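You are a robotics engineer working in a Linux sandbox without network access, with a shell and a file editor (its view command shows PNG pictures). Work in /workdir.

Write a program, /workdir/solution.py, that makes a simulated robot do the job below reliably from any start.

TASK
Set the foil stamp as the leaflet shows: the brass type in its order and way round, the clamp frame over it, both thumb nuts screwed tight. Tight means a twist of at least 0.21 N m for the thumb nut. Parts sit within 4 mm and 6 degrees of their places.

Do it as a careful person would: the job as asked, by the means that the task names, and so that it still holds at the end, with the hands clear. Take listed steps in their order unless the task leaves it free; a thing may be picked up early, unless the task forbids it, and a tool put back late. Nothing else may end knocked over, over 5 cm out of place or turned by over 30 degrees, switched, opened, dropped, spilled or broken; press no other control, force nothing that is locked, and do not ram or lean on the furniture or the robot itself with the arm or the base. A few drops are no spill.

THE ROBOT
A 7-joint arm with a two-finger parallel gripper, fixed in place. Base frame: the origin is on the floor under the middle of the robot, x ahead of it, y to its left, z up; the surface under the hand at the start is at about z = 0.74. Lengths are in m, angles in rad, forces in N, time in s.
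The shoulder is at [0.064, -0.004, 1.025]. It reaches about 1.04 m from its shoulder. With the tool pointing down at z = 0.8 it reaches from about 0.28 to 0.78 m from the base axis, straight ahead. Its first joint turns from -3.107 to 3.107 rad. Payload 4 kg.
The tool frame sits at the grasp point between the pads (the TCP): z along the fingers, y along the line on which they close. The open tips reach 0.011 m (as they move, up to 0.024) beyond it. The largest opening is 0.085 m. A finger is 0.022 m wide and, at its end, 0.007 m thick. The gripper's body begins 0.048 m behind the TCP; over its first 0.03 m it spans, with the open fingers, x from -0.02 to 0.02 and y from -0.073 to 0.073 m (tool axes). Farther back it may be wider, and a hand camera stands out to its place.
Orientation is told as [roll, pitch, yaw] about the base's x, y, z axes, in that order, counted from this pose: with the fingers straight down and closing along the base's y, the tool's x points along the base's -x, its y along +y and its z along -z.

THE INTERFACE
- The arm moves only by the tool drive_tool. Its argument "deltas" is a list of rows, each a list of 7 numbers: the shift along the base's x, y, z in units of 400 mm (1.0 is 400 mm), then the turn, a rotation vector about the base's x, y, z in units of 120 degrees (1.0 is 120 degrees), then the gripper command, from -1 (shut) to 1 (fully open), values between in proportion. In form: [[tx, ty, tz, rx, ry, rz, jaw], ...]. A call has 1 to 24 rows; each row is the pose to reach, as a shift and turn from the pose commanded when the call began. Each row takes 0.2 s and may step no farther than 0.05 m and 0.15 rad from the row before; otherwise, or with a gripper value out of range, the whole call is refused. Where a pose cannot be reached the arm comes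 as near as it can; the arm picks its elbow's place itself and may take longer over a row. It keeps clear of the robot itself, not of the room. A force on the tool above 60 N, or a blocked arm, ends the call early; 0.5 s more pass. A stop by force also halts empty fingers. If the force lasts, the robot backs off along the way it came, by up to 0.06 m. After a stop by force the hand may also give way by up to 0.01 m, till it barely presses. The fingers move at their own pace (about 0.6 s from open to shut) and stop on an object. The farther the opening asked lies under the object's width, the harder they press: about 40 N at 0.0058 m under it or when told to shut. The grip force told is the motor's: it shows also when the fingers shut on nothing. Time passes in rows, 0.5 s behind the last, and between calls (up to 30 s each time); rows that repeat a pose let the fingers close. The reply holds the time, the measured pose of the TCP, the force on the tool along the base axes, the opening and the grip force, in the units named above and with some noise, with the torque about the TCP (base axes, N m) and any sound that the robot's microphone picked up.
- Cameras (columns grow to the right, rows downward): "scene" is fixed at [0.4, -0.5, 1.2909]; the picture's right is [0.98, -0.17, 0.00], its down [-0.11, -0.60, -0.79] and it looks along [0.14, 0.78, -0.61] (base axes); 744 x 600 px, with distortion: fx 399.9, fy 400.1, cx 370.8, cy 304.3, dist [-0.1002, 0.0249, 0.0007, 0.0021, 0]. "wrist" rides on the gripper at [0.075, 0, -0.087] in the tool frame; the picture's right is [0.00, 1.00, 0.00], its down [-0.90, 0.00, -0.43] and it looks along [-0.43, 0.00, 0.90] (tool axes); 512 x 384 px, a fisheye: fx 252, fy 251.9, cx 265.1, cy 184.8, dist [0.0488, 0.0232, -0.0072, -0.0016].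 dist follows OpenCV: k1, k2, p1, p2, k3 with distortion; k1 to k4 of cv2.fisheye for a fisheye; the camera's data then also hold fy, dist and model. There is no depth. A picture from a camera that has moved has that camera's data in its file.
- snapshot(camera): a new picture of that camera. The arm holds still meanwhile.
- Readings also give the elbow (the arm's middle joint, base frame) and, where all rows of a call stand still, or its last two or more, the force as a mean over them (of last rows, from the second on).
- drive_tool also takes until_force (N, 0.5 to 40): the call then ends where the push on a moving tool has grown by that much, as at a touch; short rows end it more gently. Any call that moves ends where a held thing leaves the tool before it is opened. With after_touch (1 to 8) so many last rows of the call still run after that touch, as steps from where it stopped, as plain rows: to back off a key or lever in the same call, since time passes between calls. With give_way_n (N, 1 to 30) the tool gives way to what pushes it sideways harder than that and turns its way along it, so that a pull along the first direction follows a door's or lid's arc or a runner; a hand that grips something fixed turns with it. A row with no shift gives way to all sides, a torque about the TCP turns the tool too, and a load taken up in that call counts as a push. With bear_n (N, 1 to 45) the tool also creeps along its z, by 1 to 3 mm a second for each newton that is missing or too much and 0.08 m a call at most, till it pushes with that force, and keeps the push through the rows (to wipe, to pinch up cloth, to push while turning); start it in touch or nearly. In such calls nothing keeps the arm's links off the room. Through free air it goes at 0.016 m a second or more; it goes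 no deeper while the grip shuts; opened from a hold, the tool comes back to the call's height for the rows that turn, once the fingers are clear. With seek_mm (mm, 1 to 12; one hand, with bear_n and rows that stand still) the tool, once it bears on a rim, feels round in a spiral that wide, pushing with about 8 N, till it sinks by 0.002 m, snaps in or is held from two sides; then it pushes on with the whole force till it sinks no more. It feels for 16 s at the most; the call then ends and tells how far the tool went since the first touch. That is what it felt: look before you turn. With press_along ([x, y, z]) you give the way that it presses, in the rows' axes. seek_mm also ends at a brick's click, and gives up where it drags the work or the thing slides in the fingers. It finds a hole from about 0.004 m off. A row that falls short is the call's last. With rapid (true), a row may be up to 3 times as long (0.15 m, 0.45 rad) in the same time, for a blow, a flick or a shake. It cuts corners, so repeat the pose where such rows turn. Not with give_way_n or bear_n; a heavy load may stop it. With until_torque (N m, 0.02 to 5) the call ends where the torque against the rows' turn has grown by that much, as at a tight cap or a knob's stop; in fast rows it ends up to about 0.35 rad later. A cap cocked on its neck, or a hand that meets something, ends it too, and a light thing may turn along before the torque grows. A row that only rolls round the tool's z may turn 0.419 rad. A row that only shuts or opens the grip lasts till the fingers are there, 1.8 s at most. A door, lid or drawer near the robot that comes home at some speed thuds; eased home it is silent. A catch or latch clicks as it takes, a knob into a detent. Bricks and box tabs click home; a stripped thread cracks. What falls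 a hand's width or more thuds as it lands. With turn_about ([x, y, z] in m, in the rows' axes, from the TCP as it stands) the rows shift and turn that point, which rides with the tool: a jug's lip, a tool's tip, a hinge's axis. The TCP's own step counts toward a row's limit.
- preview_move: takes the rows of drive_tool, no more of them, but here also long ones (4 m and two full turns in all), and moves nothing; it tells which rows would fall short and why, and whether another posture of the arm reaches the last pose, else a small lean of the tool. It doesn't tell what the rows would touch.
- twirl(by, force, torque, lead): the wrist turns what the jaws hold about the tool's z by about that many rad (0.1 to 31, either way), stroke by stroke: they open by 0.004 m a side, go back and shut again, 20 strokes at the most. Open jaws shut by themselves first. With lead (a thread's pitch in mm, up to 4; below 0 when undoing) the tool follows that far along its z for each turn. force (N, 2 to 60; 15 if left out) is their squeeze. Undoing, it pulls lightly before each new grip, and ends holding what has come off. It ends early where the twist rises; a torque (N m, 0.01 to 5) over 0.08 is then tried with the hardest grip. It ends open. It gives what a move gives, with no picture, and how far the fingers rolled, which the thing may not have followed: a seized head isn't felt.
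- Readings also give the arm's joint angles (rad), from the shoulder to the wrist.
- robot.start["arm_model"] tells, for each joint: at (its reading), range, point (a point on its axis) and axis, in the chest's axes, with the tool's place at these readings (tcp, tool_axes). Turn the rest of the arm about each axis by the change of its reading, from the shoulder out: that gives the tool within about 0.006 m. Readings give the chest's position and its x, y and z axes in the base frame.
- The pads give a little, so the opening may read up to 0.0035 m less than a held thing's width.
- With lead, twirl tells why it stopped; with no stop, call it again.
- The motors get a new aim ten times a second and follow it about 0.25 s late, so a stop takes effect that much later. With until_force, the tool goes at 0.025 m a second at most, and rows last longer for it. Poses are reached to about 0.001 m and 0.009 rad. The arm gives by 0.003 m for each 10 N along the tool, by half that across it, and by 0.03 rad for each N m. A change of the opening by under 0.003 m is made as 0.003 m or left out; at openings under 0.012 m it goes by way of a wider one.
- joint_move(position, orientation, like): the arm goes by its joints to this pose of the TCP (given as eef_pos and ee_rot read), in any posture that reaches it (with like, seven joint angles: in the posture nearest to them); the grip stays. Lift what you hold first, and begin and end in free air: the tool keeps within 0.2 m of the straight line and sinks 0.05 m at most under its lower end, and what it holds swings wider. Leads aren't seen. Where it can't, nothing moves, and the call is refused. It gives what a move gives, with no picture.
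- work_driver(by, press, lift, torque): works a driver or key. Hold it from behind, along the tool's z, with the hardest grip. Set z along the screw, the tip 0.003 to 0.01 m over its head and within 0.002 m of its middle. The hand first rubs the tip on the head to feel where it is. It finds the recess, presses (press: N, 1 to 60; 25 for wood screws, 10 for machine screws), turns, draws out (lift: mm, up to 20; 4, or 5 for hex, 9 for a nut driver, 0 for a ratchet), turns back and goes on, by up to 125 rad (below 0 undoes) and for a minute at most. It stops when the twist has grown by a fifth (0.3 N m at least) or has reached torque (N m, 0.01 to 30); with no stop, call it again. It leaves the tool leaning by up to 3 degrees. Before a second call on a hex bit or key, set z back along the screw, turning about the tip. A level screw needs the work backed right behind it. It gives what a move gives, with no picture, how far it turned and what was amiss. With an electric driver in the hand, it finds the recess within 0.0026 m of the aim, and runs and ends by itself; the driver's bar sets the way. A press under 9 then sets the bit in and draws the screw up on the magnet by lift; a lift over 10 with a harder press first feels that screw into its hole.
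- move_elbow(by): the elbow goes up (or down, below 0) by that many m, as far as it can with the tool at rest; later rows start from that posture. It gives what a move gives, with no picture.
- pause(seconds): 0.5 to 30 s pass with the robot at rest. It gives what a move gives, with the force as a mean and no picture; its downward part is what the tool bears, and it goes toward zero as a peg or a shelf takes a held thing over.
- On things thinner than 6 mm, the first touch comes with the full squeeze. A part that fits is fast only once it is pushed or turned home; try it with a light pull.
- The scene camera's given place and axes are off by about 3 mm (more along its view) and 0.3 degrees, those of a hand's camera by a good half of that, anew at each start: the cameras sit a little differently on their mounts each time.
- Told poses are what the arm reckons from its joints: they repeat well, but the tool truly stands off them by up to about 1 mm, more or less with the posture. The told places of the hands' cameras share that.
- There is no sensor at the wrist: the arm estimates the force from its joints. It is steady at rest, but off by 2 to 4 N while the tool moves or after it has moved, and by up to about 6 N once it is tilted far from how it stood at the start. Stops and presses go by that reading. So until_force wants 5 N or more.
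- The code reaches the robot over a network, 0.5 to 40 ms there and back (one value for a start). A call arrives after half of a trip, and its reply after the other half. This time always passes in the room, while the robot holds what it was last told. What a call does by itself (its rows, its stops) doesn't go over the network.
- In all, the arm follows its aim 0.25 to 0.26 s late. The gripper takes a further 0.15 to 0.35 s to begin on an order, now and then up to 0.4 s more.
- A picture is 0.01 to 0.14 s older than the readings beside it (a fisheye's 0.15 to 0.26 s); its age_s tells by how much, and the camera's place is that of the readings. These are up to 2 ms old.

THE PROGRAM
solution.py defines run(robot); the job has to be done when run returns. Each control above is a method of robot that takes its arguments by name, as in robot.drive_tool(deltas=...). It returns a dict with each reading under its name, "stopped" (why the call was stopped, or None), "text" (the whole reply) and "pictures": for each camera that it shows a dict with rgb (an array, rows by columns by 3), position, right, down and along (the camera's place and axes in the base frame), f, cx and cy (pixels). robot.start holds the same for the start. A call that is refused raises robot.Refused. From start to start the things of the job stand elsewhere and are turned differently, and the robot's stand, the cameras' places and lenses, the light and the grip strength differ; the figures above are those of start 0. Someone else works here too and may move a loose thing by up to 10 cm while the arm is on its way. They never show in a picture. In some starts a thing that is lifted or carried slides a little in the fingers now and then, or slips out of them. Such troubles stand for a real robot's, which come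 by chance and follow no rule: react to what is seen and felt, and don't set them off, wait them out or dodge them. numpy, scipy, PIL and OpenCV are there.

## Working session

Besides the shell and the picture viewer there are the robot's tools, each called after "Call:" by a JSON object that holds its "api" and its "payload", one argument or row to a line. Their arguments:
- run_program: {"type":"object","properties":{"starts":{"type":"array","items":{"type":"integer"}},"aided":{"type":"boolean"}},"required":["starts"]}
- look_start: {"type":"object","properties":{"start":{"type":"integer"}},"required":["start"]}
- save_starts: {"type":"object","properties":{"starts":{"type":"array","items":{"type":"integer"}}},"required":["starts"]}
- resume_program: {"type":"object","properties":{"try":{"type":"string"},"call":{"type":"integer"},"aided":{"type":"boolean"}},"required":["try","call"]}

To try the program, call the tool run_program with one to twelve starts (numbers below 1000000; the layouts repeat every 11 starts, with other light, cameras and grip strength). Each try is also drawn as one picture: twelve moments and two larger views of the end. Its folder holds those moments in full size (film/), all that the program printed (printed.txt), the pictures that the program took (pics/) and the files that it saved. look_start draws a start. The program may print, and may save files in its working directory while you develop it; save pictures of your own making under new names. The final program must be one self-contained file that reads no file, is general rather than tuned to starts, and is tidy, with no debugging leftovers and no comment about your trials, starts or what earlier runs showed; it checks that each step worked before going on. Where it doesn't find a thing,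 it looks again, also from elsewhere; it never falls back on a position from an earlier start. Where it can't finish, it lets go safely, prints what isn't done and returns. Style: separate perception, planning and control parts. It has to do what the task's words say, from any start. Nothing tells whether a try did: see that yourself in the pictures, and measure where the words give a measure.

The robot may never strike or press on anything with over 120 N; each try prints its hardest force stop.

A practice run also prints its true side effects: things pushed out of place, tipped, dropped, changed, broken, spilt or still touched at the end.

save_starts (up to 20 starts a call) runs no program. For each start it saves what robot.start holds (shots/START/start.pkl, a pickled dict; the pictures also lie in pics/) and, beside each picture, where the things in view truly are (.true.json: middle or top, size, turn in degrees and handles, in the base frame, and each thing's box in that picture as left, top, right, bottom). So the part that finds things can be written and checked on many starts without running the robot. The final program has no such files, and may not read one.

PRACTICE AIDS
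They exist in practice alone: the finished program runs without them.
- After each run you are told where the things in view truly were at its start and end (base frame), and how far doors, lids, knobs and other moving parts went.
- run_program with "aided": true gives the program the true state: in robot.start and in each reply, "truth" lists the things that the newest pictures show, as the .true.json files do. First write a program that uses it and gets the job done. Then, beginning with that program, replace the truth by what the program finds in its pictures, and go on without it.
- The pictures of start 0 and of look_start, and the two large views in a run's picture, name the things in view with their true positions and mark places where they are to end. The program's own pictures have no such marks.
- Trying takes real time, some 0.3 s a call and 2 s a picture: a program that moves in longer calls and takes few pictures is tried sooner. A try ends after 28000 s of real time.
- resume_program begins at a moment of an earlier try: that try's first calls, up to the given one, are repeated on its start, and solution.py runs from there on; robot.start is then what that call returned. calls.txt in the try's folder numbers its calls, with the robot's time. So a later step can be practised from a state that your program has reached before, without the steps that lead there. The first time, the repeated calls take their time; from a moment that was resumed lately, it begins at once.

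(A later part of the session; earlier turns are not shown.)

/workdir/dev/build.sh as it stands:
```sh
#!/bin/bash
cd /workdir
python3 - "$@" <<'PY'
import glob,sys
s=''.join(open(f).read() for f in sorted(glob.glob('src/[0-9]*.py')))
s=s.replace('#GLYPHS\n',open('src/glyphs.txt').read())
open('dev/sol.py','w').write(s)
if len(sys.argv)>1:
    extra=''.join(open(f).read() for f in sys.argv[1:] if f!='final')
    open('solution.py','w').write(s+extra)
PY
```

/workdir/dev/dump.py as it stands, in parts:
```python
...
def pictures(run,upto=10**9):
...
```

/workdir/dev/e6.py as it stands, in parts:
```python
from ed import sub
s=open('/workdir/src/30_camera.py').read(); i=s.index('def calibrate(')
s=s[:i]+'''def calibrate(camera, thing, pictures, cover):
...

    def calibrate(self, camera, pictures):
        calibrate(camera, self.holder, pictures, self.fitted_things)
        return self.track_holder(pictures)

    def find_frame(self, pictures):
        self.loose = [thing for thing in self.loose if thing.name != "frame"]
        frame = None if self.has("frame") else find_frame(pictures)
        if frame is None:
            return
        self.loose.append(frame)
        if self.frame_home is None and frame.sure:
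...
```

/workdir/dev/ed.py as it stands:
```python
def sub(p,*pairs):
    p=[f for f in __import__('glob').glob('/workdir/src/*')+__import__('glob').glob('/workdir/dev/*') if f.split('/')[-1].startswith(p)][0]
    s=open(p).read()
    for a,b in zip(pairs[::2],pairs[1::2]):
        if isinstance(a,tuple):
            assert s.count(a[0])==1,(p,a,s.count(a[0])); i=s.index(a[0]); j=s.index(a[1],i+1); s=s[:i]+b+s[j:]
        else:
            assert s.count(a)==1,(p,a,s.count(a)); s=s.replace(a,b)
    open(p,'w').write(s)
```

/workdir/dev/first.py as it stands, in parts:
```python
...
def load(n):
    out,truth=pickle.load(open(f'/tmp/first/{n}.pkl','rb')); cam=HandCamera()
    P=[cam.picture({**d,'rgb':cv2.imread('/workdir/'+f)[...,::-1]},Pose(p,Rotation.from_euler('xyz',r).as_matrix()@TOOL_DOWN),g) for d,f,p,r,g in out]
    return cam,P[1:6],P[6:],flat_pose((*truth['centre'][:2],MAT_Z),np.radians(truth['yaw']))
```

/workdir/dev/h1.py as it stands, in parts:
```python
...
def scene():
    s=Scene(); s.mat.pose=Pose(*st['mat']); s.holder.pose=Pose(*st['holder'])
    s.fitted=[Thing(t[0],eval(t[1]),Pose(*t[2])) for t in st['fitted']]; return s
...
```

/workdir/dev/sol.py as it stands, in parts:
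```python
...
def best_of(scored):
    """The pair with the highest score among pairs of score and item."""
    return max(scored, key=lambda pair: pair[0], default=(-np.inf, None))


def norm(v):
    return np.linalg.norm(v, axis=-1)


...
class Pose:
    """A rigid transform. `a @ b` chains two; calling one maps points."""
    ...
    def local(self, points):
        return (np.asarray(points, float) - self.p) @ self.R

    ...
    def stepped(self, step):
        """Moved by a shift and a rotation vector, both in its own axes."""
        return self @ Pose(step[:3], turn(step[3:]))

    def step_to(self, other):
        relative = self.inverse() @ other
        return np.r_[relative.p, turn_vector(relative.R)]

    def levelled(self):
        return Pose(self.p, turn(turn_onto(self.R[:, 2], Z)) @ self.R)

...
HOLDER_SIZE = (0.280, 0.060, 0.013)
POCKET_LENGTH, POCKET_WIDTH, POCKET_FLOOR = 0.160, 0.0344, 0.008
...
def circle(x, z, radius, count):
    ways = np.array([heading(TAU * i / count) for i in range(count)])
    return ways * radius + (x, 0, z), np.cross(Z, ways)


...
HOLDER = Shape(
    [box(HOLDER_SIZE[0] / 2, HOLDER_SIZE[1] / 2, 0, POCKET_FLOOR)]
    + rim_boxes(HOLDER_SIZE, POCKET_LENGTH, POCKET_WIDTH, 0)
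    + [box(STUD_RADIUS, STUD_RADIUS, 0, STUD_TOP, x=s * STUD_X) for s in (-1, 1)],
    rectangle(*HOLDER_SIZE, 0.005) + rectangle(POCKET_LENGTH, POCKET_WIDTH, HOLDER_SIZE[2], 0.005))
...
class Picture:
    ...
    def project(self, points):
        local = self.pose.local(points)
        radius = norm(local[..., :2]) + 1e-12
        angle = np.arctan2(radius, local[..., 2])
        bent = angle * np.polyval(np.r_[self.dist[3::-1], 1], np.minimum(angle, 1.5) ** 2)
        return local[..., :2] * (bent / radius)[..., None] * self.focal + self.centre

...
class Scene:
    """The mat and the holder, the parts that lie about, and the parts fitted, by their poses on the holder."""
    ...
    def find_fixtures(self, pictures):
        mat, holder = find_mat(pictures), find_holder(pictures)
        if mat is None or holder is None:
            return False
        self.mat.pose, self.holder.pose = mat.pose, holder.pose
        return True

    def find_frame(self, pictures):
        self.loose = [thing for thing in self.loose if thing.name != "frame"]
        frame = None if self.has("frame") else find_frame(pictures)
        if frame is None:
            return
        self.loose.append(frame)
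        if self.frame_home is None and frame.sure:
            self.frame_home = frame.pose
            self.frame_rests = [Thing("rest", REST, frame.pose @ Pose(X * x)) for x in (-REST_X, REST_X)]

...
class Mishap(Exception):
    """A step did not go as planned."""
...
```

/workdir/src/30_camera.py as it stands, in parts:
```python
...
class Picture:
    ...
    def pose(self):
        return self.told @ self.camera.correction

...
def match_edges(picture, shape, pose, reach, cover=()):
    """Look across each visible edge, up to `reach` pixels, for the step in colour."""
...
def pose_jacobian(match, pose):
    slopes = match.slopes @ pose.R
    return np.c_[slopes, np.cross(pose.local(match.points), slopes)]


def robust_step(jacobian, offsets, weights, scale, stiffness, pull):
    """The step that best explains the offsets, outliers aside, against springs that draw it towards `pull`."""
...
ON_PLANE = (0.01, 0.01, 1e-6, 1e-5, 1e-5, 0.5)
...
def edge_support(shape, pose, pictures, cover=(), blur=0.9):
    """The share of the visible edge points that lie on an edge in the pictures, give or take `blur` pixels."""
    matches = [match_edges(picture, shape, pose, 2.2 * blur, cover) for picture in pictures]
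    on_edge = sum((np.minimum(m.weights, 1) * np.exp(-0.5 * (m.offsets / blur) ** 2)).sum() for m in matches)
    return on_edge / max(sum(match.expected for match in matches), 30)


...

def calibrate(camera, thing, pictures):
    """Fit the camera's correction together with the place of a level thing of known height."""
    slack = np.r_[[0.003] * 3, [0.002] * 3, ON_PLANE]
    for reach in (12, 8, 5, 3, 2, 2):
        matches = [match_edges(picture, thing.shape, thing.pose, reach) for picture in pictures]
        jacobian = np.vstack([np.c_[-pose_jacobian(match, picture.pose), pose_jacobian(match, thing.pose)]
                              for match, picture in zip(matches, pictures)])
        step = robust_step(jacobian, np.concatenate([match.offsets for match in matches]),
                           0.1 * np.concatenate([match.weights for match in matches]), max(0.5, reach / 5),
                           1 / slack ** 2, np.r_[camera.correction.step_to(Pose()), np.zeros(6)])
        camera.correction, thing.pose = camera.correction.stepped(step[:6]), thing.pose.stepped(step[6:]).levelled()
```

```bash
cd /workdir; cat src/80_job.py; cat dev/h5.py dev/h6.py dev/first.py
```

```text
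# ======================================================================================================
# The job
# ======================================================================================================

MOST_MISHAPS = 16
TRIAL_OFFSETS = [Z * 0] + [0.0013 * heading(TAU * i / 8) for i in (4, 0, 2, 6, 1, 5, 3, 7)]


class Job:
    """Always does the next thing that is missing, so that after a mishap it can look again and carry on."""

    def __init__(self, robot):
        self.arm = Arm(robot)
        self.scene = Scene()
        self.planner = Planner(self.arm.kinematics, self.arm.camera, self.scene)
        self.surveys = itertools.cycle(SURVEYS)
        self.held = None
        self.open_studs = [STUD_X, -STUD_X]

    def missing(self):
        """What is still to do, in order, as pairs of a description and the step that does it."""
        steps = [(f"type {letter} is not set", partial(self.set_type, letter)) for letter in self.scene.unset_letters]
        steps += [] if self.scene.has("frame") else [("the clamp frame is not on", self.set_frame)]
        return steps + [("a thumb nut is not tight", partial(self.set_nut, stud)) for stud in self.open_studs]

    def run(self):
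        for _ in range(MOST_MISHAPS):
            try:
                self.take_stock()
                while self.missing():
                    self.missing()[0][1]()
                print("The stamp is set and both thumb nuts are tight.")
                break
            except Mishap as mishap:
                print(f"Trouble: {mishap}.")
        for last_step in (self.free_hand, self.free_hand, partial(self.arm.rise, 0.95)):
            with suppress(Mishap):
                last_step()
        for description, _ in self.missing():
            print(f"Not done: {description}.")

    def take_stock(self):
        """At the start and after a mishap: get the hand free, and make sure of the holder and of what is on it."""
        scene = self.scene
        self.free_hand()
        self.arm.opening = MAX_OPENING
        if not scene.holder.sure or not scene.track_holder(self.pictures_from(self.planner.row_views())):
            self.find_holder()
        self.check_row()

    # ---- Looking -------------------------------------------------------------------------------------

    def pictures_from(self, tools):
        pictures = []
        for tool in tools:
            self.arm.travel(tool)
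            pictures.append(self.arm.picture())
        return pictures

    def look_at(self, point, distance=0.15, skew=0.0):
        return self.pictures_from(self.planner.views(point, distance, skew, self.arm.joints))

    def survey(self):
        """Pictures of the whole table, each time from other places."""
        tools = next(self.surveys)
        self.arm.opening = MAX_OPENING
        self.arm.unfold(tools[0])
        return self.pictures_from(tools)

    def find_holder(self):
        """Find the holder and note what lies about. While it is bare, the camera is calibrated on it."""
        overview, bare = self.survey(), not self.scene.fitted
        if bare and not self.scene.find_fixtures(overview):
            raise Mishap("the mat or the holder is not to be seen")
        close = self.pictures_from(self.planner.holder_views())
        if bare:
            calibrate(self.arm.camera, self.scene.holder, close)
        self.scene.find_frame(overview + close)
        if not self.scene.track_holder(close):
            raise Mishap("the holder does not look as expected")
        self.scene.update(overview + close)

    def search(self):
        self.scene.loose.clear()
        pictures = self.survey()
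        self.scene.find_frame(pictures)
        self.scene.update(pictures)

    def examine(self, thing):
        """Take close pictures of a loose part, and fit it and its neighbours to them."""
        self.arm.opening = MAX_OPENING
        self.scene.inspect(thing, self.look_at(thing.centre, 0.2 if thing.name == "frame" else 0.15,
                                               0.4 * np.sin(2 * thing.looks)))

    # ---- Taking up and putting down ------------------------------------------------------------------

    def clear_holder(self):
        """Take off what lies loose on the holder."""
        for _ in range(24):
            thing = self.scene.in_the_way()
            if thing is None:
                return
            self.restage(thing)
        raise Mishap("a part lies in the way on the holder")

    def fetch(self, name):
        """Take up a part, held so that it can go straight to its place."""
        for _ in range(16):
            self.clear_holder()
            thing = self.scene.likeliest(name)
            if thing is None:
                self.search()
            elif not thing.sure:
                self.examine(thing)
            else:
                grasp = self.planner.direct_grasp(thing) if thing.name == name else None
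                if grasp is None:
                    self.restage(thing)
                elif self.pick(thing, grasp):
                    return
        raise Mishap(f"the part '{name}' was not found or not taken up")

    def pick(self, thing, grasp):
        """Check from just above that the part still lies there, grip it and lift it."""
        arm = self.arm
        arm.opening = grasp.opening
        arm.travel(back_off(thing.pose @ grasp.hold, HOVER))
        if not self.scene.confirm(thing, arm.picture()) or not self.planner.merit(grasp, thing.pose, thing):
            return False
        tool = thing.pose @ grasp.hold
        arm.line(back_off(tool, 0.028))
        arm.line(tool, until_force=8)
        thing.sure, thing.looks = False, 0
        if norm(arm.pose.p - tool.p) > 0.0025:
            arm.line(back_off(tool, HOVER))
            raise Mishap("the fingers touched something on their way to a part")
        arm.set_opening(0)
        if abs(arm.gap - grasp.width) > 0.003:
            arm.set_opening(grasp.opening)
            arm.line(back_off(tool, HOVER))
            raise Mishap("the fingers did not close on the part as expected")
        self.scene.loose.remove(thing)
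        self.held = grasp.taken(thing, tool.local(arm.pose.p))
        self.look_in_hand()
        arm.shift(Z * 0.012, 0.006)
        self.check_grip()
        return True

    def check_grip(self):
        if abs(self.arm.gap - self.held.width) > 0.004:
            raise Mishap("the part has left the fingers")

    def look_in_hand(self):
        """Update how the part sits in the fingers. Returns the picture and the part as it is now."""
        self.check_grip()
        picture = self.arm.picture()
        part = self.held.update(picture)
        if part is None:
            raise Mishap("the part does not show in the fingers as expected")
        return picture, part

    def drop_claim(self, pose):
        """Count the held part as loose again, at this pose, until a picture tells more."""
        thing, self.held = self.held.thing, None
        thing.pose = pose
        self.scene.loose.append(thing)
        return thing

    def let_go(self, play=0.008):
        opening = self.held.width + play
        thing = self.drop_claim(self.arm.pose @ self.held.hold.inverse())
        self.arm.set_opening(opening)
        self.arm.line(back_off(self.arm.pose, 0.032), 0.012)
        return thing

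    def put_down(self, rest):
        self.arm.travel((rest @ self.held.hold).shifted(Z * 0.02), 0.03)
        with suppress(Mishap):
            self.look_in_hand()
        self.check_grip()
        self.arm.lower(rest @ self.held.hold)
        self.let_go(PLAY)

    def restage(self, thing):
        """Move a part to a free place on the mat, upright if possible, or move a neighbour that is in the way."""
        for one in [thing] + self.scene.neighbours(thing):
            if not one.sure:
                return self.examine(one)
            plan = self.planner.restaging(one)
            if plan is not None:
                grasp, rest = plan
                return self.put_down(rest) if self.pick(one, grasp) else None
        thing.sure = False
        raise Mishap("there is no safe way to grip a part")

    def free_hand(self):
        """After a mishap: put down what is still held, or note where it was lost."""
        if self.held is None:
            return
        self.arm.set_opening(0)
        if abs(self.arm.gap - self.held.width) < 0.008:
            self.held.width = self.arm.gap
            self.put_down(self.planner.spare_place(self.held, self.arm.pose.p))
        else:
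            self.drop_claim(resting(self.held.thing.shape, self.held.thing.pose.R, self.arm.pose.p, MAT_Z))
            self.arm.rise()

    # ---- Fitting the parts ---------------------------------------------------------------------------

    def tool_for(self, place):
        """The tool's pose when the held part is at a place on the holder."""
        return self.scene.holder.pose @ place @ self.held.hold

    def sight_holder(self):
        """One picture tells how the part sits in the fingers and where the holder is."""
        picture, part = self.look_in_hand()
        if not self.scene.track_holder([picture], [part]):
            raise Mishap("the holder is not where it was")

    def line_up(self, place, height):
        self.arm.settle(self.tool_for(place).shifted(Z * height), self.scene.holder.pose.R @ (-0.004, 0, 0.006))

    def sink(self, place, height, tolerance):
        """Lower the held part from this height into its place. If it lands on a rim, lift it and try close by."""
        for offset in TRIAL_OFFSETS:
            spot = place @ Pose(offset)
            self.line_up(spot, height)
            if self.arm.lower(self.tool_for(spot)) > tolerance:
                # It also stops short if it has slid down in the fingers.
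                self.look_in_hand()
            self.check_grip()
            short = self.arm.pose.p[2] - self.tool_for(spot).p[2]
            if short <= tolerance:
                return
            self.arm.shift(Z * max(height - short, 0.003), 0.006)
        self.arm.rise()
        raise Mishap(f"the part '{self.held.thing.name}' does not go into its place")

    def set_type(self, letter):
        arm, scene = self.arm, self.scene
        self.fetch(letter)
        entry, place = self.planner.entry(letter), type_place(letter)
        arm.travel(self.tool_for(entry).shifted(Z * 0.028), 0.03)
        for height in (0.026, 0.007):
            self.sight_holder()
            if not self.planner.can_place(self.tool_for(entry), self.held):
                raise Mishap("the type has slid too far in the fingers")
            if height > 0.02:
                self.line_up(entry, height)
                if not arm.line(self.tool_for(entry).shifted(Z * 0.008), 0.004, until_force=6):
                    raise Mishap("the type touched something above the holder")
        self.sink(entry, 0.007, 0.0025)
        if letter != WORD[-1]:
            arm.shift(Z * 0.0015)
            arm.shift(scene.holder.pose.R @ (place.p - entry.p + 0.0015 * X), 0.001, until_force=5)
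        thing = self.let_go()
        scene.add_fitted(thing, place)
        self.verify([arm.picture()], scene.fitted[-1:])

    def set_frame(self):
        arm, scene = self.arm, self.scene
        self.check_row()
        self.fetch("frame")
        place = self.planner.frame_place(self.held)
        arm.travel(self.tool_for(place.shifted((0, -0.055, 0.026))), 0.02)
        self.sight_holder()
        arm.travel(self.tool_for(place).shifted(Z * 0.026), 0.02)
        self.look_in_hand()
        self.sink(self.planner.frame_place(self.held), 0.021, 0.004)
        scene.add_fitted(self.let_go(), flat_pose(Z * HOLDER_SIZE[2], place.yaw))
        self.verify(self.pictures_from(self.planner.row_views()), scene.fitted[-1:])

    def set_nut(self, stud):
        arm, scene = self.arm, self.scene
        if scene.nut_on(stud) is None:
            self.fetch("nut")
            place = self.planner.nut_place(stud, self.held)
            arm.travel(self.tool_for(place).shifted(Z * 0.022), 0.03)
            self.sight_holder()
            self.sink(place, 0.008, 0.002)
            scene.add_fitted(self.drop_claim(scene.holder.pose @ place), place)
        else:
            arm.opening = 2 * NUT_RADIUS + 0.014
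            grip = self.planner.nut_grip(stud)
            arm.travel(grip.shifted(Z * HOVER))
            arm.line(grip, 0.008, until_force=8)
        reached = self.screw_down(stud)
        arm.rise()
        pictures = self.look_at(scene.holder.pose((stud, 0, STUD_TOP)))
        self.verify(pictures, [])
        if not scene.measure_nut(stud, pictures) or not reached:
            self.open_studs.reverse()
            raise Mishap("the thumb nut is not down tight")
        self.open_studs.remove(stud)

    def screw_down(self, stud):
        """Run the nut down, nip it up with the hardest grip, and tell whether it then stands the twist asked for."""
        arm, nut = self.arm, self.scene.nut_on(stud)
        for _ in range(6):
            rolled, stopped = arm.twirl(13.5 if nut.pose.p[2] > NUT_SEAT else 4, 1.1 * TIGHT_TWIST, squeeze=25)
            nut.pose = Pose((stud, 0, max(NUT_SEAT, nut.pose.p[2] - rolled / TAU * THREAD_PITCH)))
            arm.line(self.planner.nut_regrip(stud, arm.pose), 0.008, until_force=8)
            if stopped or nut.pose.p[2] == NUT_SEAT:
                arm.twirl(1, 2 * TIGHT_TWIST)
                rolled, stopped = arm.twirl(1, 1.1 * TIGHT_TWIST)
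                if stopped and rolled < 0.4:
                    return True
        return False

    def check_row(self):
        """Clear the holder of loose parts, and check the types as long as the frame does not hold them."""
        self.clear_holder()
        if self.scene.fitted and not self.scene.has("frame"):
            self.verify(self.pictures_from(self.planner.row_views()), self.scene.fitted)

    def verify(self, pictures, parts):
        """Check that fitted parts sit in their places. If one does not, it and all fitted after it count as loose."""
        scene = self.scene
        if not scene.track_holder(pictures):
            raise Mishap("the holder is not where it was")
        for part in parts:
            if not scene.measure_fitted(part, pictures):
                if not scene.measure_fitted(part, self.look_at(scene.holder.pose(part.centre), 0.17)):
                    scene.take_back(scene.fitted[scene.fitted.index(part):])
                    raise Mishap(f"the part '{part.name}' does not sit in its place")


def run(robot):
    Job(robot).run()
from first import *
import sys
res={}
for n in starts()[int(sys.argv[1])::2]:
    cam,S,C,T=load(n); r=[]; P=S
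    for pose in outline_matches(TopView(P, MAT_Z + HOLDER_SIZE[2], 0.003), HOLDER, MAT_Z, 8):
        pose = refine(HOLDER, pose, P, (5, 3, 2), ON_PLANE); pose=nearest_way_round(pose,T); ways=(pose,pose.stepped(HALF_TURN))
        r.append((T.local(pose.p)[:2]*1e3,edge_support(HOLDER,pose,P,blur=1.5),holder_contrast(pose,P),[stripe_strength(o,P) for o in ways]))
    h=find_holder(S); calibrate(cam,h,C); m=find_mat(S)
    res[n]=r,edge_support(HOLDER,h.pose,C),T.step_to(h.pose),Pose().step_to(cam.correction),edge_support(MAT,m.pose,S,blur=3)
pickle.dump(res,open(f'/tmp/h5_{sys.argv[1]}.pkl','wb'))
import pickle,numpy as np
np.set_printoptions(suppress=True,precision=2,linewidth=200)
res={**pickle.load(open('/tmp/h5_0.pkl','rb')),**pickle.load(open('/tmp/h5_1.pkl','rb'))}
pc=lambda a:np.percentile(a,[0,2,10,50,90,100])
T={n:max([c for c in r[0] if np.linalg.norm(c[0])<9],key=lambda c:c[1]) for n,r in res.items()}; F={n:[c for c in res[n][0] if np.linalg.norm(c[0])>=12] for n in T}
print('stripe',pc([c[3][0] for c in T.values()]),'other',pc([c[3][1] for c in T.values()]),'\ncontrast',pc([c[2] for c in T.values()]),'false',pc([max(c[2] for c in f) for f in F.values()]))
sc=lambda c:(c[1]+2*c[2])*(max(c[3])>.12); print('q',pc([sc(c) for c in T.values()]),'margin',pc([sc(T[n])-max(map(sc,F[n])) for n in T]))
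print('after calib sup',pc([r[1] for r in res.values()]),'err',pc([np.linalg.norm(r[2][:2])*1e3 for r in res.values()]),'corr',pc([np.abs(r[3][:3]).max()*1e3 for r in res.values()]),'mat',pc([r[4] for r in res.values()]),res[232][1:])
from sol import *
import pickle,glob,os
np.set_printoptions(suppress=True,precision=2,linewidth=200)
def starts(): return sorted(int(os.path.basename(f)[:-4]) for f in glob.glob('/tmp/first/*.pkl'))
def load(n):
    out,truth=pickle.load(open(f'/tmp/first/{n}.pkl','rb')); cam=HandCamera()
    P=[cam.picture({**d,'rgb':cv2.imread('/workdir/'+f)[...,::-1]},Pose(p,Rotation.from_euler('xyz',r).as_matrix()@TOOL_DOWN),g) for d,f,p,r,g in out]
    return cam,P[1:6],P[6:],flat_pose((*truth['centre'][:2],MAT_Z),np.radians(truth['yaw']))
```

```bash
cd /workdir; dev/build.sh; cat > dev/h7.py <<'E'
import pickle,numpy as np
np.set_printoptions(suppress=True,precision=2,linewidth=200)
res={**pickle.load(open('/tmp/h5_0.pkl','rb')),**pickle.load(open('/tmp/h5_1.pkl','rb'))}
for n in (28,232):
    print(n,res[n][1:])
    for c in res[n][0]: print('  ',c[0],round(c[1],2),round(c[2],2),np.array(c[3]))
print(sorted((round(r[1],2),n) for n,r in res.items())[:10])
E
./py dev/h7.py; cat runs/028_start234/trace.txt | tail -60 | cut -c1-220
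```

```text
28 (np.float64(0.7800861738733557), array([ 0.06,  0.  ,  0.  ,  0.  , -0.  ,  0.  ]), array([ 0., -0.,  0.,  0.,  0., -0.]), np.float64(0.9639219573719272))
   [-1.13  2.89] 0.76 0.16 [ 0.74 -0.01]
   [   2.12 -107.22] 0.58 0.14 [-0.07  0.1 ]
   [59.44  3.09] 0.74 0.19 [ 0.65 -0.  ]
   [  2.46 -58.46] 0.48 -0.02 [0.12 0.87]
   [-61.34  -0.55] 0.59 -0.0 [0.49 0.  ]
   [ -37.84 -107.43] 0.43 0.0 [-0.08  0.1 ]
   [  56.49 -107.4 ] 0.49 -0.0 [-0.07  0.08]
   [ -58.07 -107.61] 0.46 -0.0 [-0.08  0.04]
232 (np.float64(0.5936456471796085), array([-0., -0., -0.,  0., -0., -0.]), array([ 0.,  0.,  0., -0.,  0.,  0.]), np.float64(0.8742166338574672))
   [   0.8  -103.37] 0.62 0.15 [0.01 0.07]
   [-0.3  -6.05] 0.7 0.23 [ 0.31 -0.01]
   [ -34.6  -103.07] 0.52 -0.0 [0.16 0.01]
   [ -56.63 -102.98] 0.53 -0.0 [0.05 0.  ]
   [  1.54 -55.19] 0.57 -0.03 [0.14 0.62]
   [   1.69 -143.04] 0.55 -0.12 [0.29 0.12]
   [ 56.7  -97.04] 0.49 -0.01 [ 0.12 -0.11]
   [-59.22  -4.8 ] 0.64 -0.01 [ 0.24 -0.  ]
[(np.float64(0.59), 232), (np.float64(0.78), 28), (np.float64(0.83), 3), (np.float64(0.84), 108), (np.float64(0.85), 0), (np.float64(0.85), 4), (np.float64(0.85), 102), (np.float64(0.85), 127), (np.float64(0.85), 128), (np.float64(0.85), 206)]
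[1041 t=1720] MISHAP fetch the part 'nut' was not found or not taken up
[1049 t=1736] track_holder True d[0.4 -0.1 0.0]r[-0.0 0.0 -0.0] sup 0.94
[1060 t=1750] examine nut?(766,39) -> GONE err[-18.    1.    0.2] yaw0.0 tilt0/90 | nut?(783,30)
[1069 t=1763] examine nut?(783,30) -> GONE err[-1.2 -7.6 -7.8] yaw0.0 tilt0/90 | 
[1071 t=1771] joint_move  [0.522, 0.757, 0.002, 0.946, 0.0, 1.44, -0.517] None
[1085 t=1795] joint_move  [0.846, 0.611, 0.038, 1.363, 0.187, 1.388, -2.435] None
[1100 t=1819] joint_move  [0.545, 0.623, -0.052, 1.215, -0.147, 1.194, 1.031] None
[1109 t=1833] move_elbow  [0.71, 0.527, 0.55, 1.452, -0.077, 1.272, -1.765] None
[1119 t=1847] joint_move  [0.522, 0.757, 0.005, 0.944, -0.005, 1.44, -0.517] None
[1133 t=1870] joint_move  [0.848, 0.613, 0.045, 1.356, 0.176, 1.395, -2.429] None
[1148 t=1895] joint_move  [0.55, 0.627, -0.037, 1.211, -0.159, 1.201, 1.045] None
[1157 t=1909] move_elbow  [0.712, 0.527, 0.546, 1.45, -0.07, 1.274, -1.77] None
[1167 t=1922] joint_move  [0.524, 0.759, 0.009, 0.939, -0.007, 1.447, -0.518] None
[1181 t=1946] joint_move  [0.845, 0.618, 0.037, 1.351, 0.187, 1.401, -2.431] None
[1196 t=1970] joint_move  [0.553, 0.621, -0.042, 1.218, -0.15, 1.192, 1.033] None
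[1201 t=1976] Traceback (most recent call last):
  File "solution.py", line 2030, in run
    STATE['job']=job=Job(rec); job.run()
                               ~~~~~~~^^
  File "solution.py", line 1660, in run
    self.missing()[0][1]()
    ~~~~~~~~~~~~~~~~~~~~^^
  File "solution.py", line 2001, in w
    try: r=f(*a,**k)
           ~^^^^^^^^
  File "solution.py", line 1905, in set_nut
    self.fetch("nut")
    ~~~~~~~~~~^^^^^^^
  File "solution.py", line 2001, in w
    try: r=f(*a,**k)
           ~^^^^^^^^
  File "solution.py", line 1741, in fetch
    self.search()
    ~~~~~~~~~~~^^
  File "solution.py", line 2001, in w
    try: r=f(*a,**k)
           ~^^^^^^^^
  File "solution.py", line 1714, in search
    pictures = self.survey()
  File "solution.py", line 1697, in survey
    return self.pictures_from(tools)
           ~~~~~~~~~~~~~~~~~~^^^^^^^
  File "solution.py", line 1686, in pictures_from
    pictures.append(self.arm.picture())
                    ~~~~~~~~~~~~~~~~^^
  File "solution.py", line 1551, in picture
    return self.camera.picture(self.call("snapshot", camera="wrist")["pictures"]["wrist"], self.pose, self.gap)
                               ~~~~~~~~~^^^^^^^^^^^^^^^^^^^^^^^^^^^^
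  File "solution.py", line 2001, in w
    try: r=f(*a,**k)
           ~^^^^^^^^
  File "solution.py", line 1544, in call
    return getattr(self.robot, control)(**arguments)
           ~~~~~~~~~~~~~~~~~~~~~~~~~~~~^^^^^^^^^^^^^
  File "solution.py", line 1975, in f
    if s.n>1200: raise RuntimeError('dev cap on calls')
                 ^^^^^^^^^^^^^^^^^^^^^^^^^^^^^^^^^^^^^^
RuntimeError: dev cap on calls

[1201 t=1976] cpu 109
```

```bash
cd /workdir; cat > dev/h8.py <<'E'
from first import *
import sys
rows=[]
for n in map(int,sys.argv[1:]):
    cam,S,C,T=load(n)
    def draw(p):
        im=np.clip(p.rgb,0,255).astype(np.uint8)[...,::-1].copy()
        for q in p.project(T(HOLDER.points))[::3]: cv2.circle(im,tuple(int(v) for v in q),1,(0,255,0),-1)
        return im
    rows.append(np.hstack([draw(p) for p in S[1:4]])); rows.append(np.hstack([draw(p) for p in C[:3]]))
cv2.imwrite('/tmp/m.png',np.vstack(rows))
E
./py dev/h8.py 28 232
```

```text
(no output)
```

View /tmp/m.png

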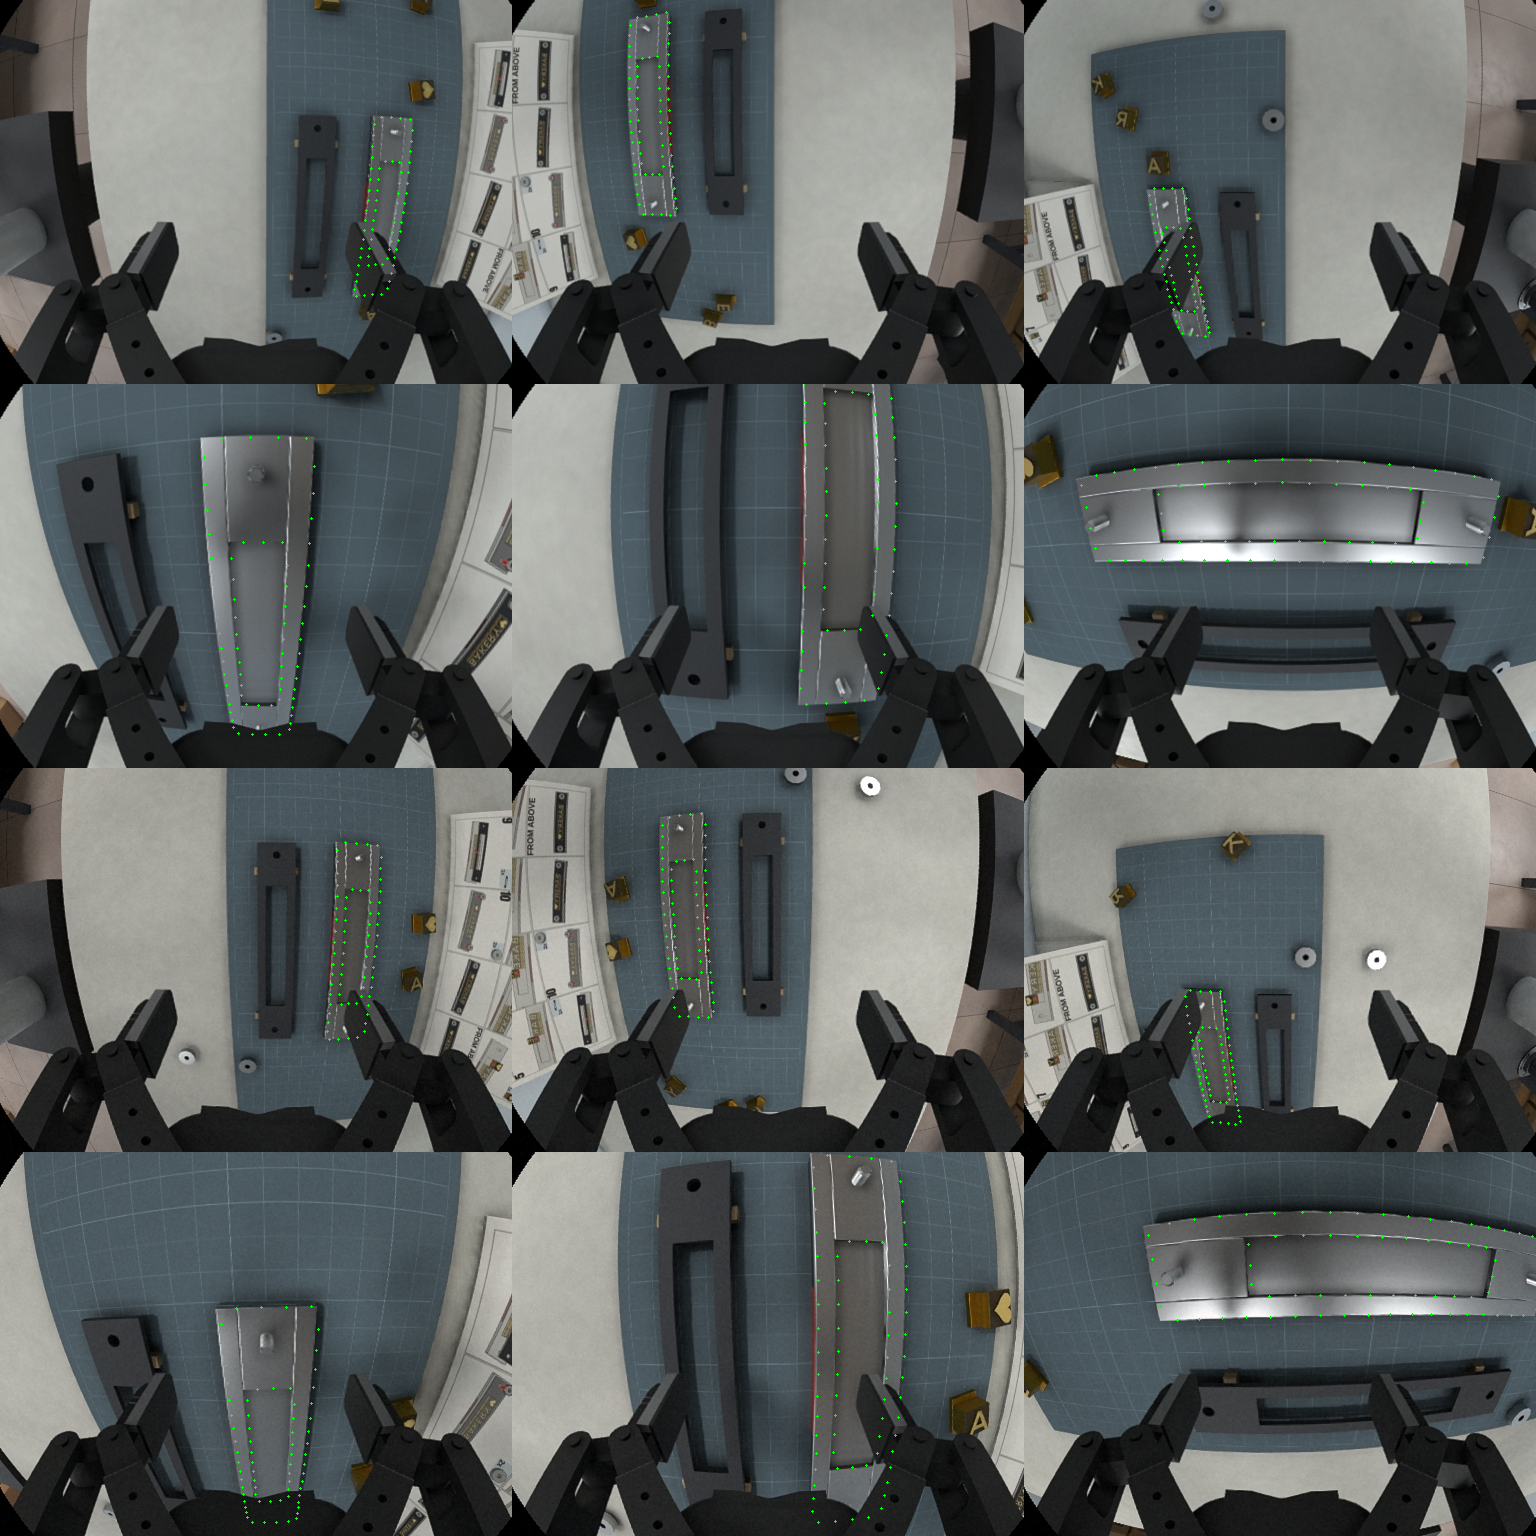

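```bash
cd /workdir; cat > /tmp/e.py <<'E'
import sys; sys.path.insert(0,'/workdir/dev')
from ed import sub
s=open('/workdir/src/30_camera.py').read()
i=s.index('def calibrate(')
s=s[:i]+'''def calibrate(camera, shape, pose, pictures):
    """Fit the camera's correction together with the place of a level thing of known height. Returns both, scored."""
    slack, camera.correction = np.r_[[0.003] * 3, [0.002] * 3, ON_PLANE], Pose()
    for reach in (12, 8, 5, 3, 2, 2):
        matches = [match_edges(picture, shape, pose, reach) for picture in pictures]
        jacobian = np.vstack([np.c_[-pose_jacobian(match, picture.pose), pose_jacobian(match, pose)]
                              for match, picture in zip(matches, pictures)])
        step = robust_step(jacobian, np.concatenate([match.offsets for match in matches]),
                           0.1 * np.concatenate([match.weights for match in matches]), max(0.5, reach / 5),
                           1 / slack ** 2, np.r_[camera.correction.step_to(Pose()), np.zeros(6)])
        camera.correction, pose = camera.correction.stepped(step[:6]), pose.stepped(step[6:]).levelled()
    return edge_support(shape, pose, pictures), (camera.correction, pose)


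'''
open('/workdir/src/30_camera.py','w').write(s)
sub('40_','''    def find_frame(self, pictures):
''','''    def calibrate(self, camera, pictures):
        """Fit camera and bare holder to close pictures. Its edges and the pocket's look alike, so shifts are tried."""
        end = (HOLDER_SIZE[0] - POCKET_LENGTH) / 2
        starts = [self.holder.pose @ Pose((x, y, 0)) for x in (-end, 0, end) for y in (-0.005, 0, 0.005)]
        support, (correction, self.holder.pose) = best_of(calibrate(camera, HOLDER, start, pictures) for start in starts)
        camera.correction = correction if support > 0.72 else Pose()
        return support > 0.72

    def find_frame(self, pictures):
''')
sub('80_','''        if bare:
            calibrate(self.arm.camera, self.scene.holder, close)
''','''        if bare and not self.scene.calibrate(self.arm.camera, close):
            raise Mishap("the camera could not be calibrated on the holder")
''')
E
./py /tmp/e.py; dev/build.sh; cat > dev/h9.py <<'E'
from first import *
import sys,time
for n in starts()[int(sys.argv[1])::2]:
    cam,S,C,T=load(n); sc=Scene(); t=time.process_time(); ok=sc.find_fixtures(S); e0=T.local(sc.holder.pose.p)[:2]*1e3
    t1=time.process_time()
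    al=[calibrate(cam,HOLDER,sc.holder.pose@Pose((x,y,0)),C) for x in (-.06,0,.06) for y in (-.005,0,.005)]
    good=[a[0] for a in al if norm(a[1][1].p-T.p)<.003]; bad=[a[0] for a in al if norm(a[1][1].p-T.p)>.003]
    t2=time.process_time()
    ok2=sc.calibrate(cam,C); st=T.step_to(sc.holder.pose)
    print(n,ok,ok2,e0,st[:2]*1e3,round(st[5],3),'good',len(good),round(max(good),2),round(min(good),2),'bad',round(max(bad),2),Pose().step_to(cam.correction)[:3]*1e3,'t',round(t1-t,1),round(t2-t1,1),flush=True)
E
(./py dev/h9.py 0 > /tmp/o0 & ./py dev/h9.py 1 > /tmp/o1; wait); cat /tmp/o0 /tmp/o1 | sort -n | cut -c1-150
```

```text
0 True True [-0.06  0.07] [-0.26 -0.08] 0.001 good 3 0.85 0.85 bad 0.77 [-0.64  0.91  2.29] t 2.2 1.2
1 True True [ 2.84 -1.2 ] [-0.16 -0.44] -0.001 good 3 0.91 0.91 bad 0.84 [-0.69  1.43  0.06] t 2.2 1.2
2 True True [-0.68  0.04] [-0.26  0.03] 0.003 good 3 0.91 0.91 bad 0.83 [-0.65 -0.08  1.7 ] t 2.1 1.2
3 True True [-1.16 -2.03] [-0.99 -0.89] 0.001 good 3 0.83 0.83 bad 0.75 [ 0.22 -0.18 -0.3 ] t 2.2 1.2
4 True True [-1.82 -2.32] [-1.49 -0.47] 0.002 good 3 0.85 0.85 bad 0.76 [-0.51  1.13 -3.05] t 2.1 1.2
5 True True [ 2.29 -0.34] [-0.25 -0.24] -0.0 good 3 0.91 0.91 bad 0.82 [ 0.13  3.15 -0.9 ] t 2.1 1.2
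6 True True [ 0.7  -0.87] [0.34 0.27] -0.002 good 3 0.88 0.88 bad 0.8 [ 1.23  0.53 -1.57] t 2.3 1.3
7 True True [-0.27 -1.69] [-0.15 -0.26] -0.0 good 3 0.91 0.91 bad 0.8 [-0.16  0.6  -3.55] t 2.1 1.2
8 True True [ 0.45 -2.37] [ 0.09 -0.7 ] -0.001 good 3 0.9 0.9 bad 0.81 [ 0.59  1.28 -5.91] t 2.4 1.1
9 True True [-2.72  2.38] [0.15 0.15] 0.001 good 2 0.9 0.9 bad 0.81 [ 0.76 -2.87  1.46] t 2.2 1.2
10 True True [ 0.97 -5.15] [-0.4  -0.33] -0.0 good 2 0.87 0.87 bad 0.77 [-1.9   0.88 -2.93] t 2.2 1.2
22 True True [-3.95 -0.75] [-0.34 -0.02] -0.0 good 3 0.87 0.87 bad 0.78 [1.46 2.15 0.8 ] t 2.1 1.1
23 True True [ 2.25 -1.07] [ 0.44 -0.45] -0.001 good 3 0.89 0.89 bad 0.81 [-1.48  1.67  0.62] t 2.0 1.2
25 True True [0.19 0.54] [ 0.25 -0.1 ] 0.001 good 3 0.9 0.9 bad 0.82 [1.5  1.2  2.25] t 1.8 1.1
26 True True [-1.08 -1.86] [-1.08 -0.26] 0.001 good 3 0.89 0.89 bad 0.8 [-1.06 -0.06 -1.59] t 2.2 1.2
28 True True [59.44  3.09] [-0.97  0.09] 0.0 good 2 0.87 0.87 bad 0.78 [ 1.78 -0.42  1.93] t 1.9 1.0
31 True True [1.86 2.9 ] [0.7  0.37] 0.001 good 3 0.88 0.88 bad 0.8 [ 1.1  -0.02  1.91] t 2.0 1.1
100 True True [ 3.35 -0.48] [ 0.24 -0.3 ] -0.0 good 3 0.87 0.87 bad 0.79 [-0.45  1.79  1.57] t 1.9 1.0
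101 True True [0.11 1.25] [0.34 0.34] -0.0 good 3 0.9 0.9 bad 0.82 [ 0.44 -0.2   2.28] t 2.0 1.1
102 True True [ 0.82 -0.8 ] [ 0.17 -0.46] -0.001 good 3 0.85 0.85 bad 0.77 [ 1.96 -1.5   1.77] t 1.9 1.1
103 True True [0.8  0.51] [-0.02 -0.08] -0.001 good 3 0.88 0.88 bad 0.8 [-0.12  1.09  2.84] t 2.1 1.1
104 True True [ 0.34 -0.97] [ 0.05 -0.09] -0.0 good 3 0.89 0.89 bad 0.8 [ 0.27  0.57 -1.  ] t 1.8 1.0
105 True True [ 0.5  -1.27] [1.11 0.53] -0.001 good 3 0.87 0.87 bad 0.78 [ 0.01  0.95 -2.88] t 2.1 1.1
106 True True [ 2.26 -0.55] [ 0.04 -0.18] -0.001 good 3 0.92 0.92 bad 0.83 [ 1.83  1.95 -0.24] t 2.0 1.2
107 True True [-2.44  0.04] [-0.69  0.23] 0.001 good 3 0.87 0.87 bad 0.78 [ 0.24 -0.98 -1.07] t 2.1 1.1
108 True True [-0.19  2.32] [-0.46  0.02] -0.001 good 2 0.84 0.84 bad 0.76 [ 2.46 -0.08  0.56] t 2.1 1.1
109 True True [ 0.11 -0.28] [-0.41 -0.99] -0.002 good 3 0.87 0.87 bad 0.79 [ 0.37 -0.91  0.92] t 2.1 1.1
110 True True [ 0.27 -0.52] [ 0.27 -0.41] 0.002 good 3 0.91 0.91 bad 0.84 [2.19 1.35 1.43] t 2.0 1.1
113 True True [-1.06 -0.35] [-0.15  0.46] 0.001 good 3 0.89 0.89 bad 0.8 [-0.2   0.03 -1.74] t 1.8 1.0
120 True True [0.91 1.23] [1.06 0.28] 0.0 good 3 0.9 0.9 bad 0.82 [-0.7  -0.03  2.42] t 2.1 1.0
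121 True True [0.47 0.53] [0.36 0.13] -0.001 good 3 0.87 0.87 bad 0.8 [ 1.03 -0.31  1.43] t 2.0 1.1
122 True True [ 0.68 -0.7 ] [ 0.18 -0.09] -0.001 good 3 0.89 0.89 bad 0.81 [ 1.09  0.85 -2.14] t 2.0 1.1
123 True True [-0.38  0.76] [0.1  0.39] 0.0 good 3 0.89 0.89 bad 0.79 [1.61 0.51 1.06] t 2.0 1.3
124 True True [-0.44 -1.73] [-0.25 -0.37] 0.001 good 3 0.87 0.87 bad 0.8 [ 2.65 -0.25 -2.18] t 2.1 1.2
125 True True [1.74 0.01] [-0.28 -0.12] 0.002 good 3 0.89 0.89 bad 0.81 [-0.2   1.46  2.03] t 1.8 1.0
126 True True [ 0.29 -2.24] [-0.2  -0.18] -0.001 good 2 0.91 0.91 bad 0.8 [-1.12  2.   -3.41] t 1.9 1.1
127 True True [ 1.9  -0.13] [0.16 0.26] -0.0 good 3 0.85 0.85 bad 0.77 [-0.89  1.17  0.87] t 1.8 1.0
128 True True [-0.47 -1.69] [-0.27 -0.3 ] 0.003 good 3 0.85 0.85 bad 0.75 [-0.87 -0.08 -2.68] t 1.9 1.0
129 True True [0.28 0.28] [0.25 0.39] -0.002 good 3 0.9 0.9 bad 0.81 [-0.58  0.65  0.64] t 2.1 1.1
133 True True [1.03 0.2 ] [0.56 0.11] -0.0 good 3 0.92 0.92 bad 0.82 [ 0.89 -0.57  0.16] t 1.8 0.9
134 True True [0.68 0.01] [-0.4  -0.22] -0.0 good 3 0.91 0.91 bad 0.82 [-0.4   0.49  2.05] t 2.0 1.1
138 True True [-0.73 -0.94] [-0.71  0.29] 0.001 good 3 0.89 0.89 bad 0.82 [-0.25  0.93 -2.33] t 1.9 1.0
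139 True True [-1.02  0.14] [-0.67 -0.03] 0.001 good 3 0.92 0.92 bad 0.84 [ 0.81 -0.44  1.  ] t 2.0 1.0
141 True True [ 0.51 -0.49] [-0.55  0.37] 0.003 good 3 0.86 0.86 bad 0.78 [ 0.22  0.92 -0.51] t 2.0 1.1
142 True True [-1.4  -1.72] [-1.62 -0.44] 0.002 good 2 0.87 0.87 bad 0.77 [-1.56 -0.35  1.19] t 1.9 1.0
144 True True [-0.77 -0.26] [-0.49 -0.16] 0.001 good 3 0.86 0.86 bad 0.79 [ 1.75  0.16 -0.1 ] t 2.1 1.1
145 True True [-0.54 -0.84] [-0.09 -0.66] -0.001 good 3 0.91 0.91 bad 0.82 [ 0.42 -0.31  0.52] t 1.8 1.1
200 True True [ 0.41 -0.32] [ 0.03 -0.24] -0.002 good 3 0.89 0.89 bad 0.81 [ 1.56 -0.07  0.71] t 2.0 1.1
201 True True [-0.44  1.03] [-0.48 -0.02] 0.0 good 3 0.91 0.91 bad 0.83 [ 0.03 -0.54  3.89] t 2.0 1.1
202 True True [-1.68  1.33] [-0.19  0.33] 0.002 good 3 0.9 0.9 bad 0.81 [ 0.33 -1.58  1.56] t 2.1 1.0
203 True True [2.02 1.62] [0.3  0.36] -0.001 good 3 0.91 0.91 bad 0.83 [0.64 0.73 2.28] t 1.9 1.0
204 True True [ 1.61 -1.46] [-0.09 -0.32] -0.001 good 3 0.87 0.87 bad 0.8 [-1.19  0.34  0.24] t 2.2 1.1
205 True True [0.36 0.61] [0.37 0.33] -0.001 good 3 0.9 0.9 bad 0.79 [ 1.26 -0.72  0.31] t 1.9 1.1
206 True True [ 1.81 -0.58] [ 0.43 -0.92] -0.002 good 3 0.85 0.85 bad 0.75 [ 1.6   1.59 -4.44] t 2.1 1.1
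207 True True [-0.77 -1.72] [-0.06 -0.39] 0.002 good 3 0.85 0.85 bad 0.75 [ 0.25 -0.28 -2.03] t 1.9 1.1
208 True True [1.53 1.76] [-0.02  0.15] 0.002 good 3 0.88 0.88 bad 0.8 [ 2.55  0.99 -0.1 ] t 2.1 1.1
209 True True [ 0.76 -0.57] [ 0.79 -0.12] -0.002 good 3 0.91 0.91 bad 0.82 [ 1.91  0.58 -0.57] t 2.1 1.1
210 True True [-0.96  1.33] [-0.51  0.28] 0.001 good 3 0.85 0.85 bad 0.78 [-0.13  0.06  3.37] t 2.0 1.1
211 True True [0.45 0.85] [ 0.48 -0.02] 0.0 good 3 0.9 0.9 bad 0.83 [1.31 0.84 2.76] t 1.9 1.0
212 True True [ 0.1  -0.59] [-0.01  0.02] -0.001 good 3 0.9 0.9 bad 0.82 [-0.99 -0.96 -0.04] t 2.1 1.2
213 True True [ 1.03 -0.25] [ 0.46 -0.31] -0.003 good 3 0.89 0.89 bad 0.8 [-0.71  0.46  2.28] t 2.0 1.1
214 True True [-0.35 -3.73] [-0.82 -1.39] 0.003 good 2 0.88 0.88 bad 0.8 [-0.39  0.4  -0.23] t 2.0 1.1
215 True True [1.32 0.48] [ 0.82 -0.28] -0.001 good 3 0.86 0.86 bad 0.8 [-0.91 -1.61  3.02] t 2.1 1.1
216 True True [-0.02 -0.98] [0.98 0.15] -0.001 good 3 0.85 0.85 bad 0.76 [-1.03 -0.48 -2.21] t 2.2 1.1
217 True True [ 0.04 -0.15] [-0.57  0.05] 0.001 good 3 0.9 0.9 bad 0.82 [-0.25  0.9   2.1 ] t 2.3 1.1
218 True True [-0.63  0.86] [-0.42  0.19] 0.001 good 3 0.91 0.91 bad 0.82 [-0.16 -0.61  2.14] t 2.2 1.1
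219 True True [-0.47  1.1 ] [0.2  0.11] 0.001 good 3 0.86 0.86 bad 0.77 [ 0.75 -0.23  1.69] t 2.0 1.2
220 True True [ 0.09 -1.19] [-0.08 -0.42] 0.002 good 3 0.85 0.85 bad 0.76 [ 0.1  -0.06  0.11] t 2.0 1.1
230 True True [ 1.08 -0.42] [-1.58 -0.79] 0.002 good 3 0.88 0.88 bad 0.79 [ 1.46  2.12 -1.89] t 2.2 1.2
231 True True [ 1.21 -0.56] [1.06 0.24] -0.002 good 3 0.9 0.9 bad 0.81 [ 0.14 -0.36 -1.09] t 2.2 1.2
232 True True [-0.3  -6.05] [ 0.1 -0.2] -0.002 good 2 0.92 0.59 bad 0.84 [2.71 0.18 1.68] t 2.0 1.1
233 True True [-0.16 -1.25] [ 0.15 -0.31] 0.0 good 3 0.89 0.89 bad 0.8 [ 0.06 -0.15 -0.76] t 2.2 1.1
234 True True [-0.23  0.79] [0.14 0.11] 0.001 good 3 0.91 0.91 bad 0.82 [-0.12 -0.33  2.49] t 2.1 1.1
235 True True [-0.16 -0.33] [ 0.15 -0.71] -0.002 good 3 0.89 0.89 bad 0.8 [ 1.38  0.83 -2.73] t 2.2 1.2
236 True True [0.82 1.59] [-0.4   0.11] -0.0 good 3 0.9 0.9 bad 0.82 [-0.09 -0.52  4.69] t 1.9 1.1
237 True True [-0.69  0.31] [-0.39  0.03] 0.003 good 3 0.87 0.87 bad 0.78 [ 0.51 -1.07  0.46] t 2.2 1.1
238 True True [0.97 0.24] [-0.19 -0.35] -0.001 good 3 0.89 0.89 bad 0.82 [-1.18  0.94  3.29] t 1.9 1.0
239 True True [-2.63  0.85] [-1.22 -0.05] 0.002 good 3 0.88 0.88 bad 0.78 [ 0.32 -0.57  0.62] t 2.3 1.2
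1009 True True [-2.05 -0.04] [-0.34 -0.36] 0.002 good 3 0.87 0.87 bad 0.78 [ 0.42 -1.42 -1.44] t 2.2 1.1
```

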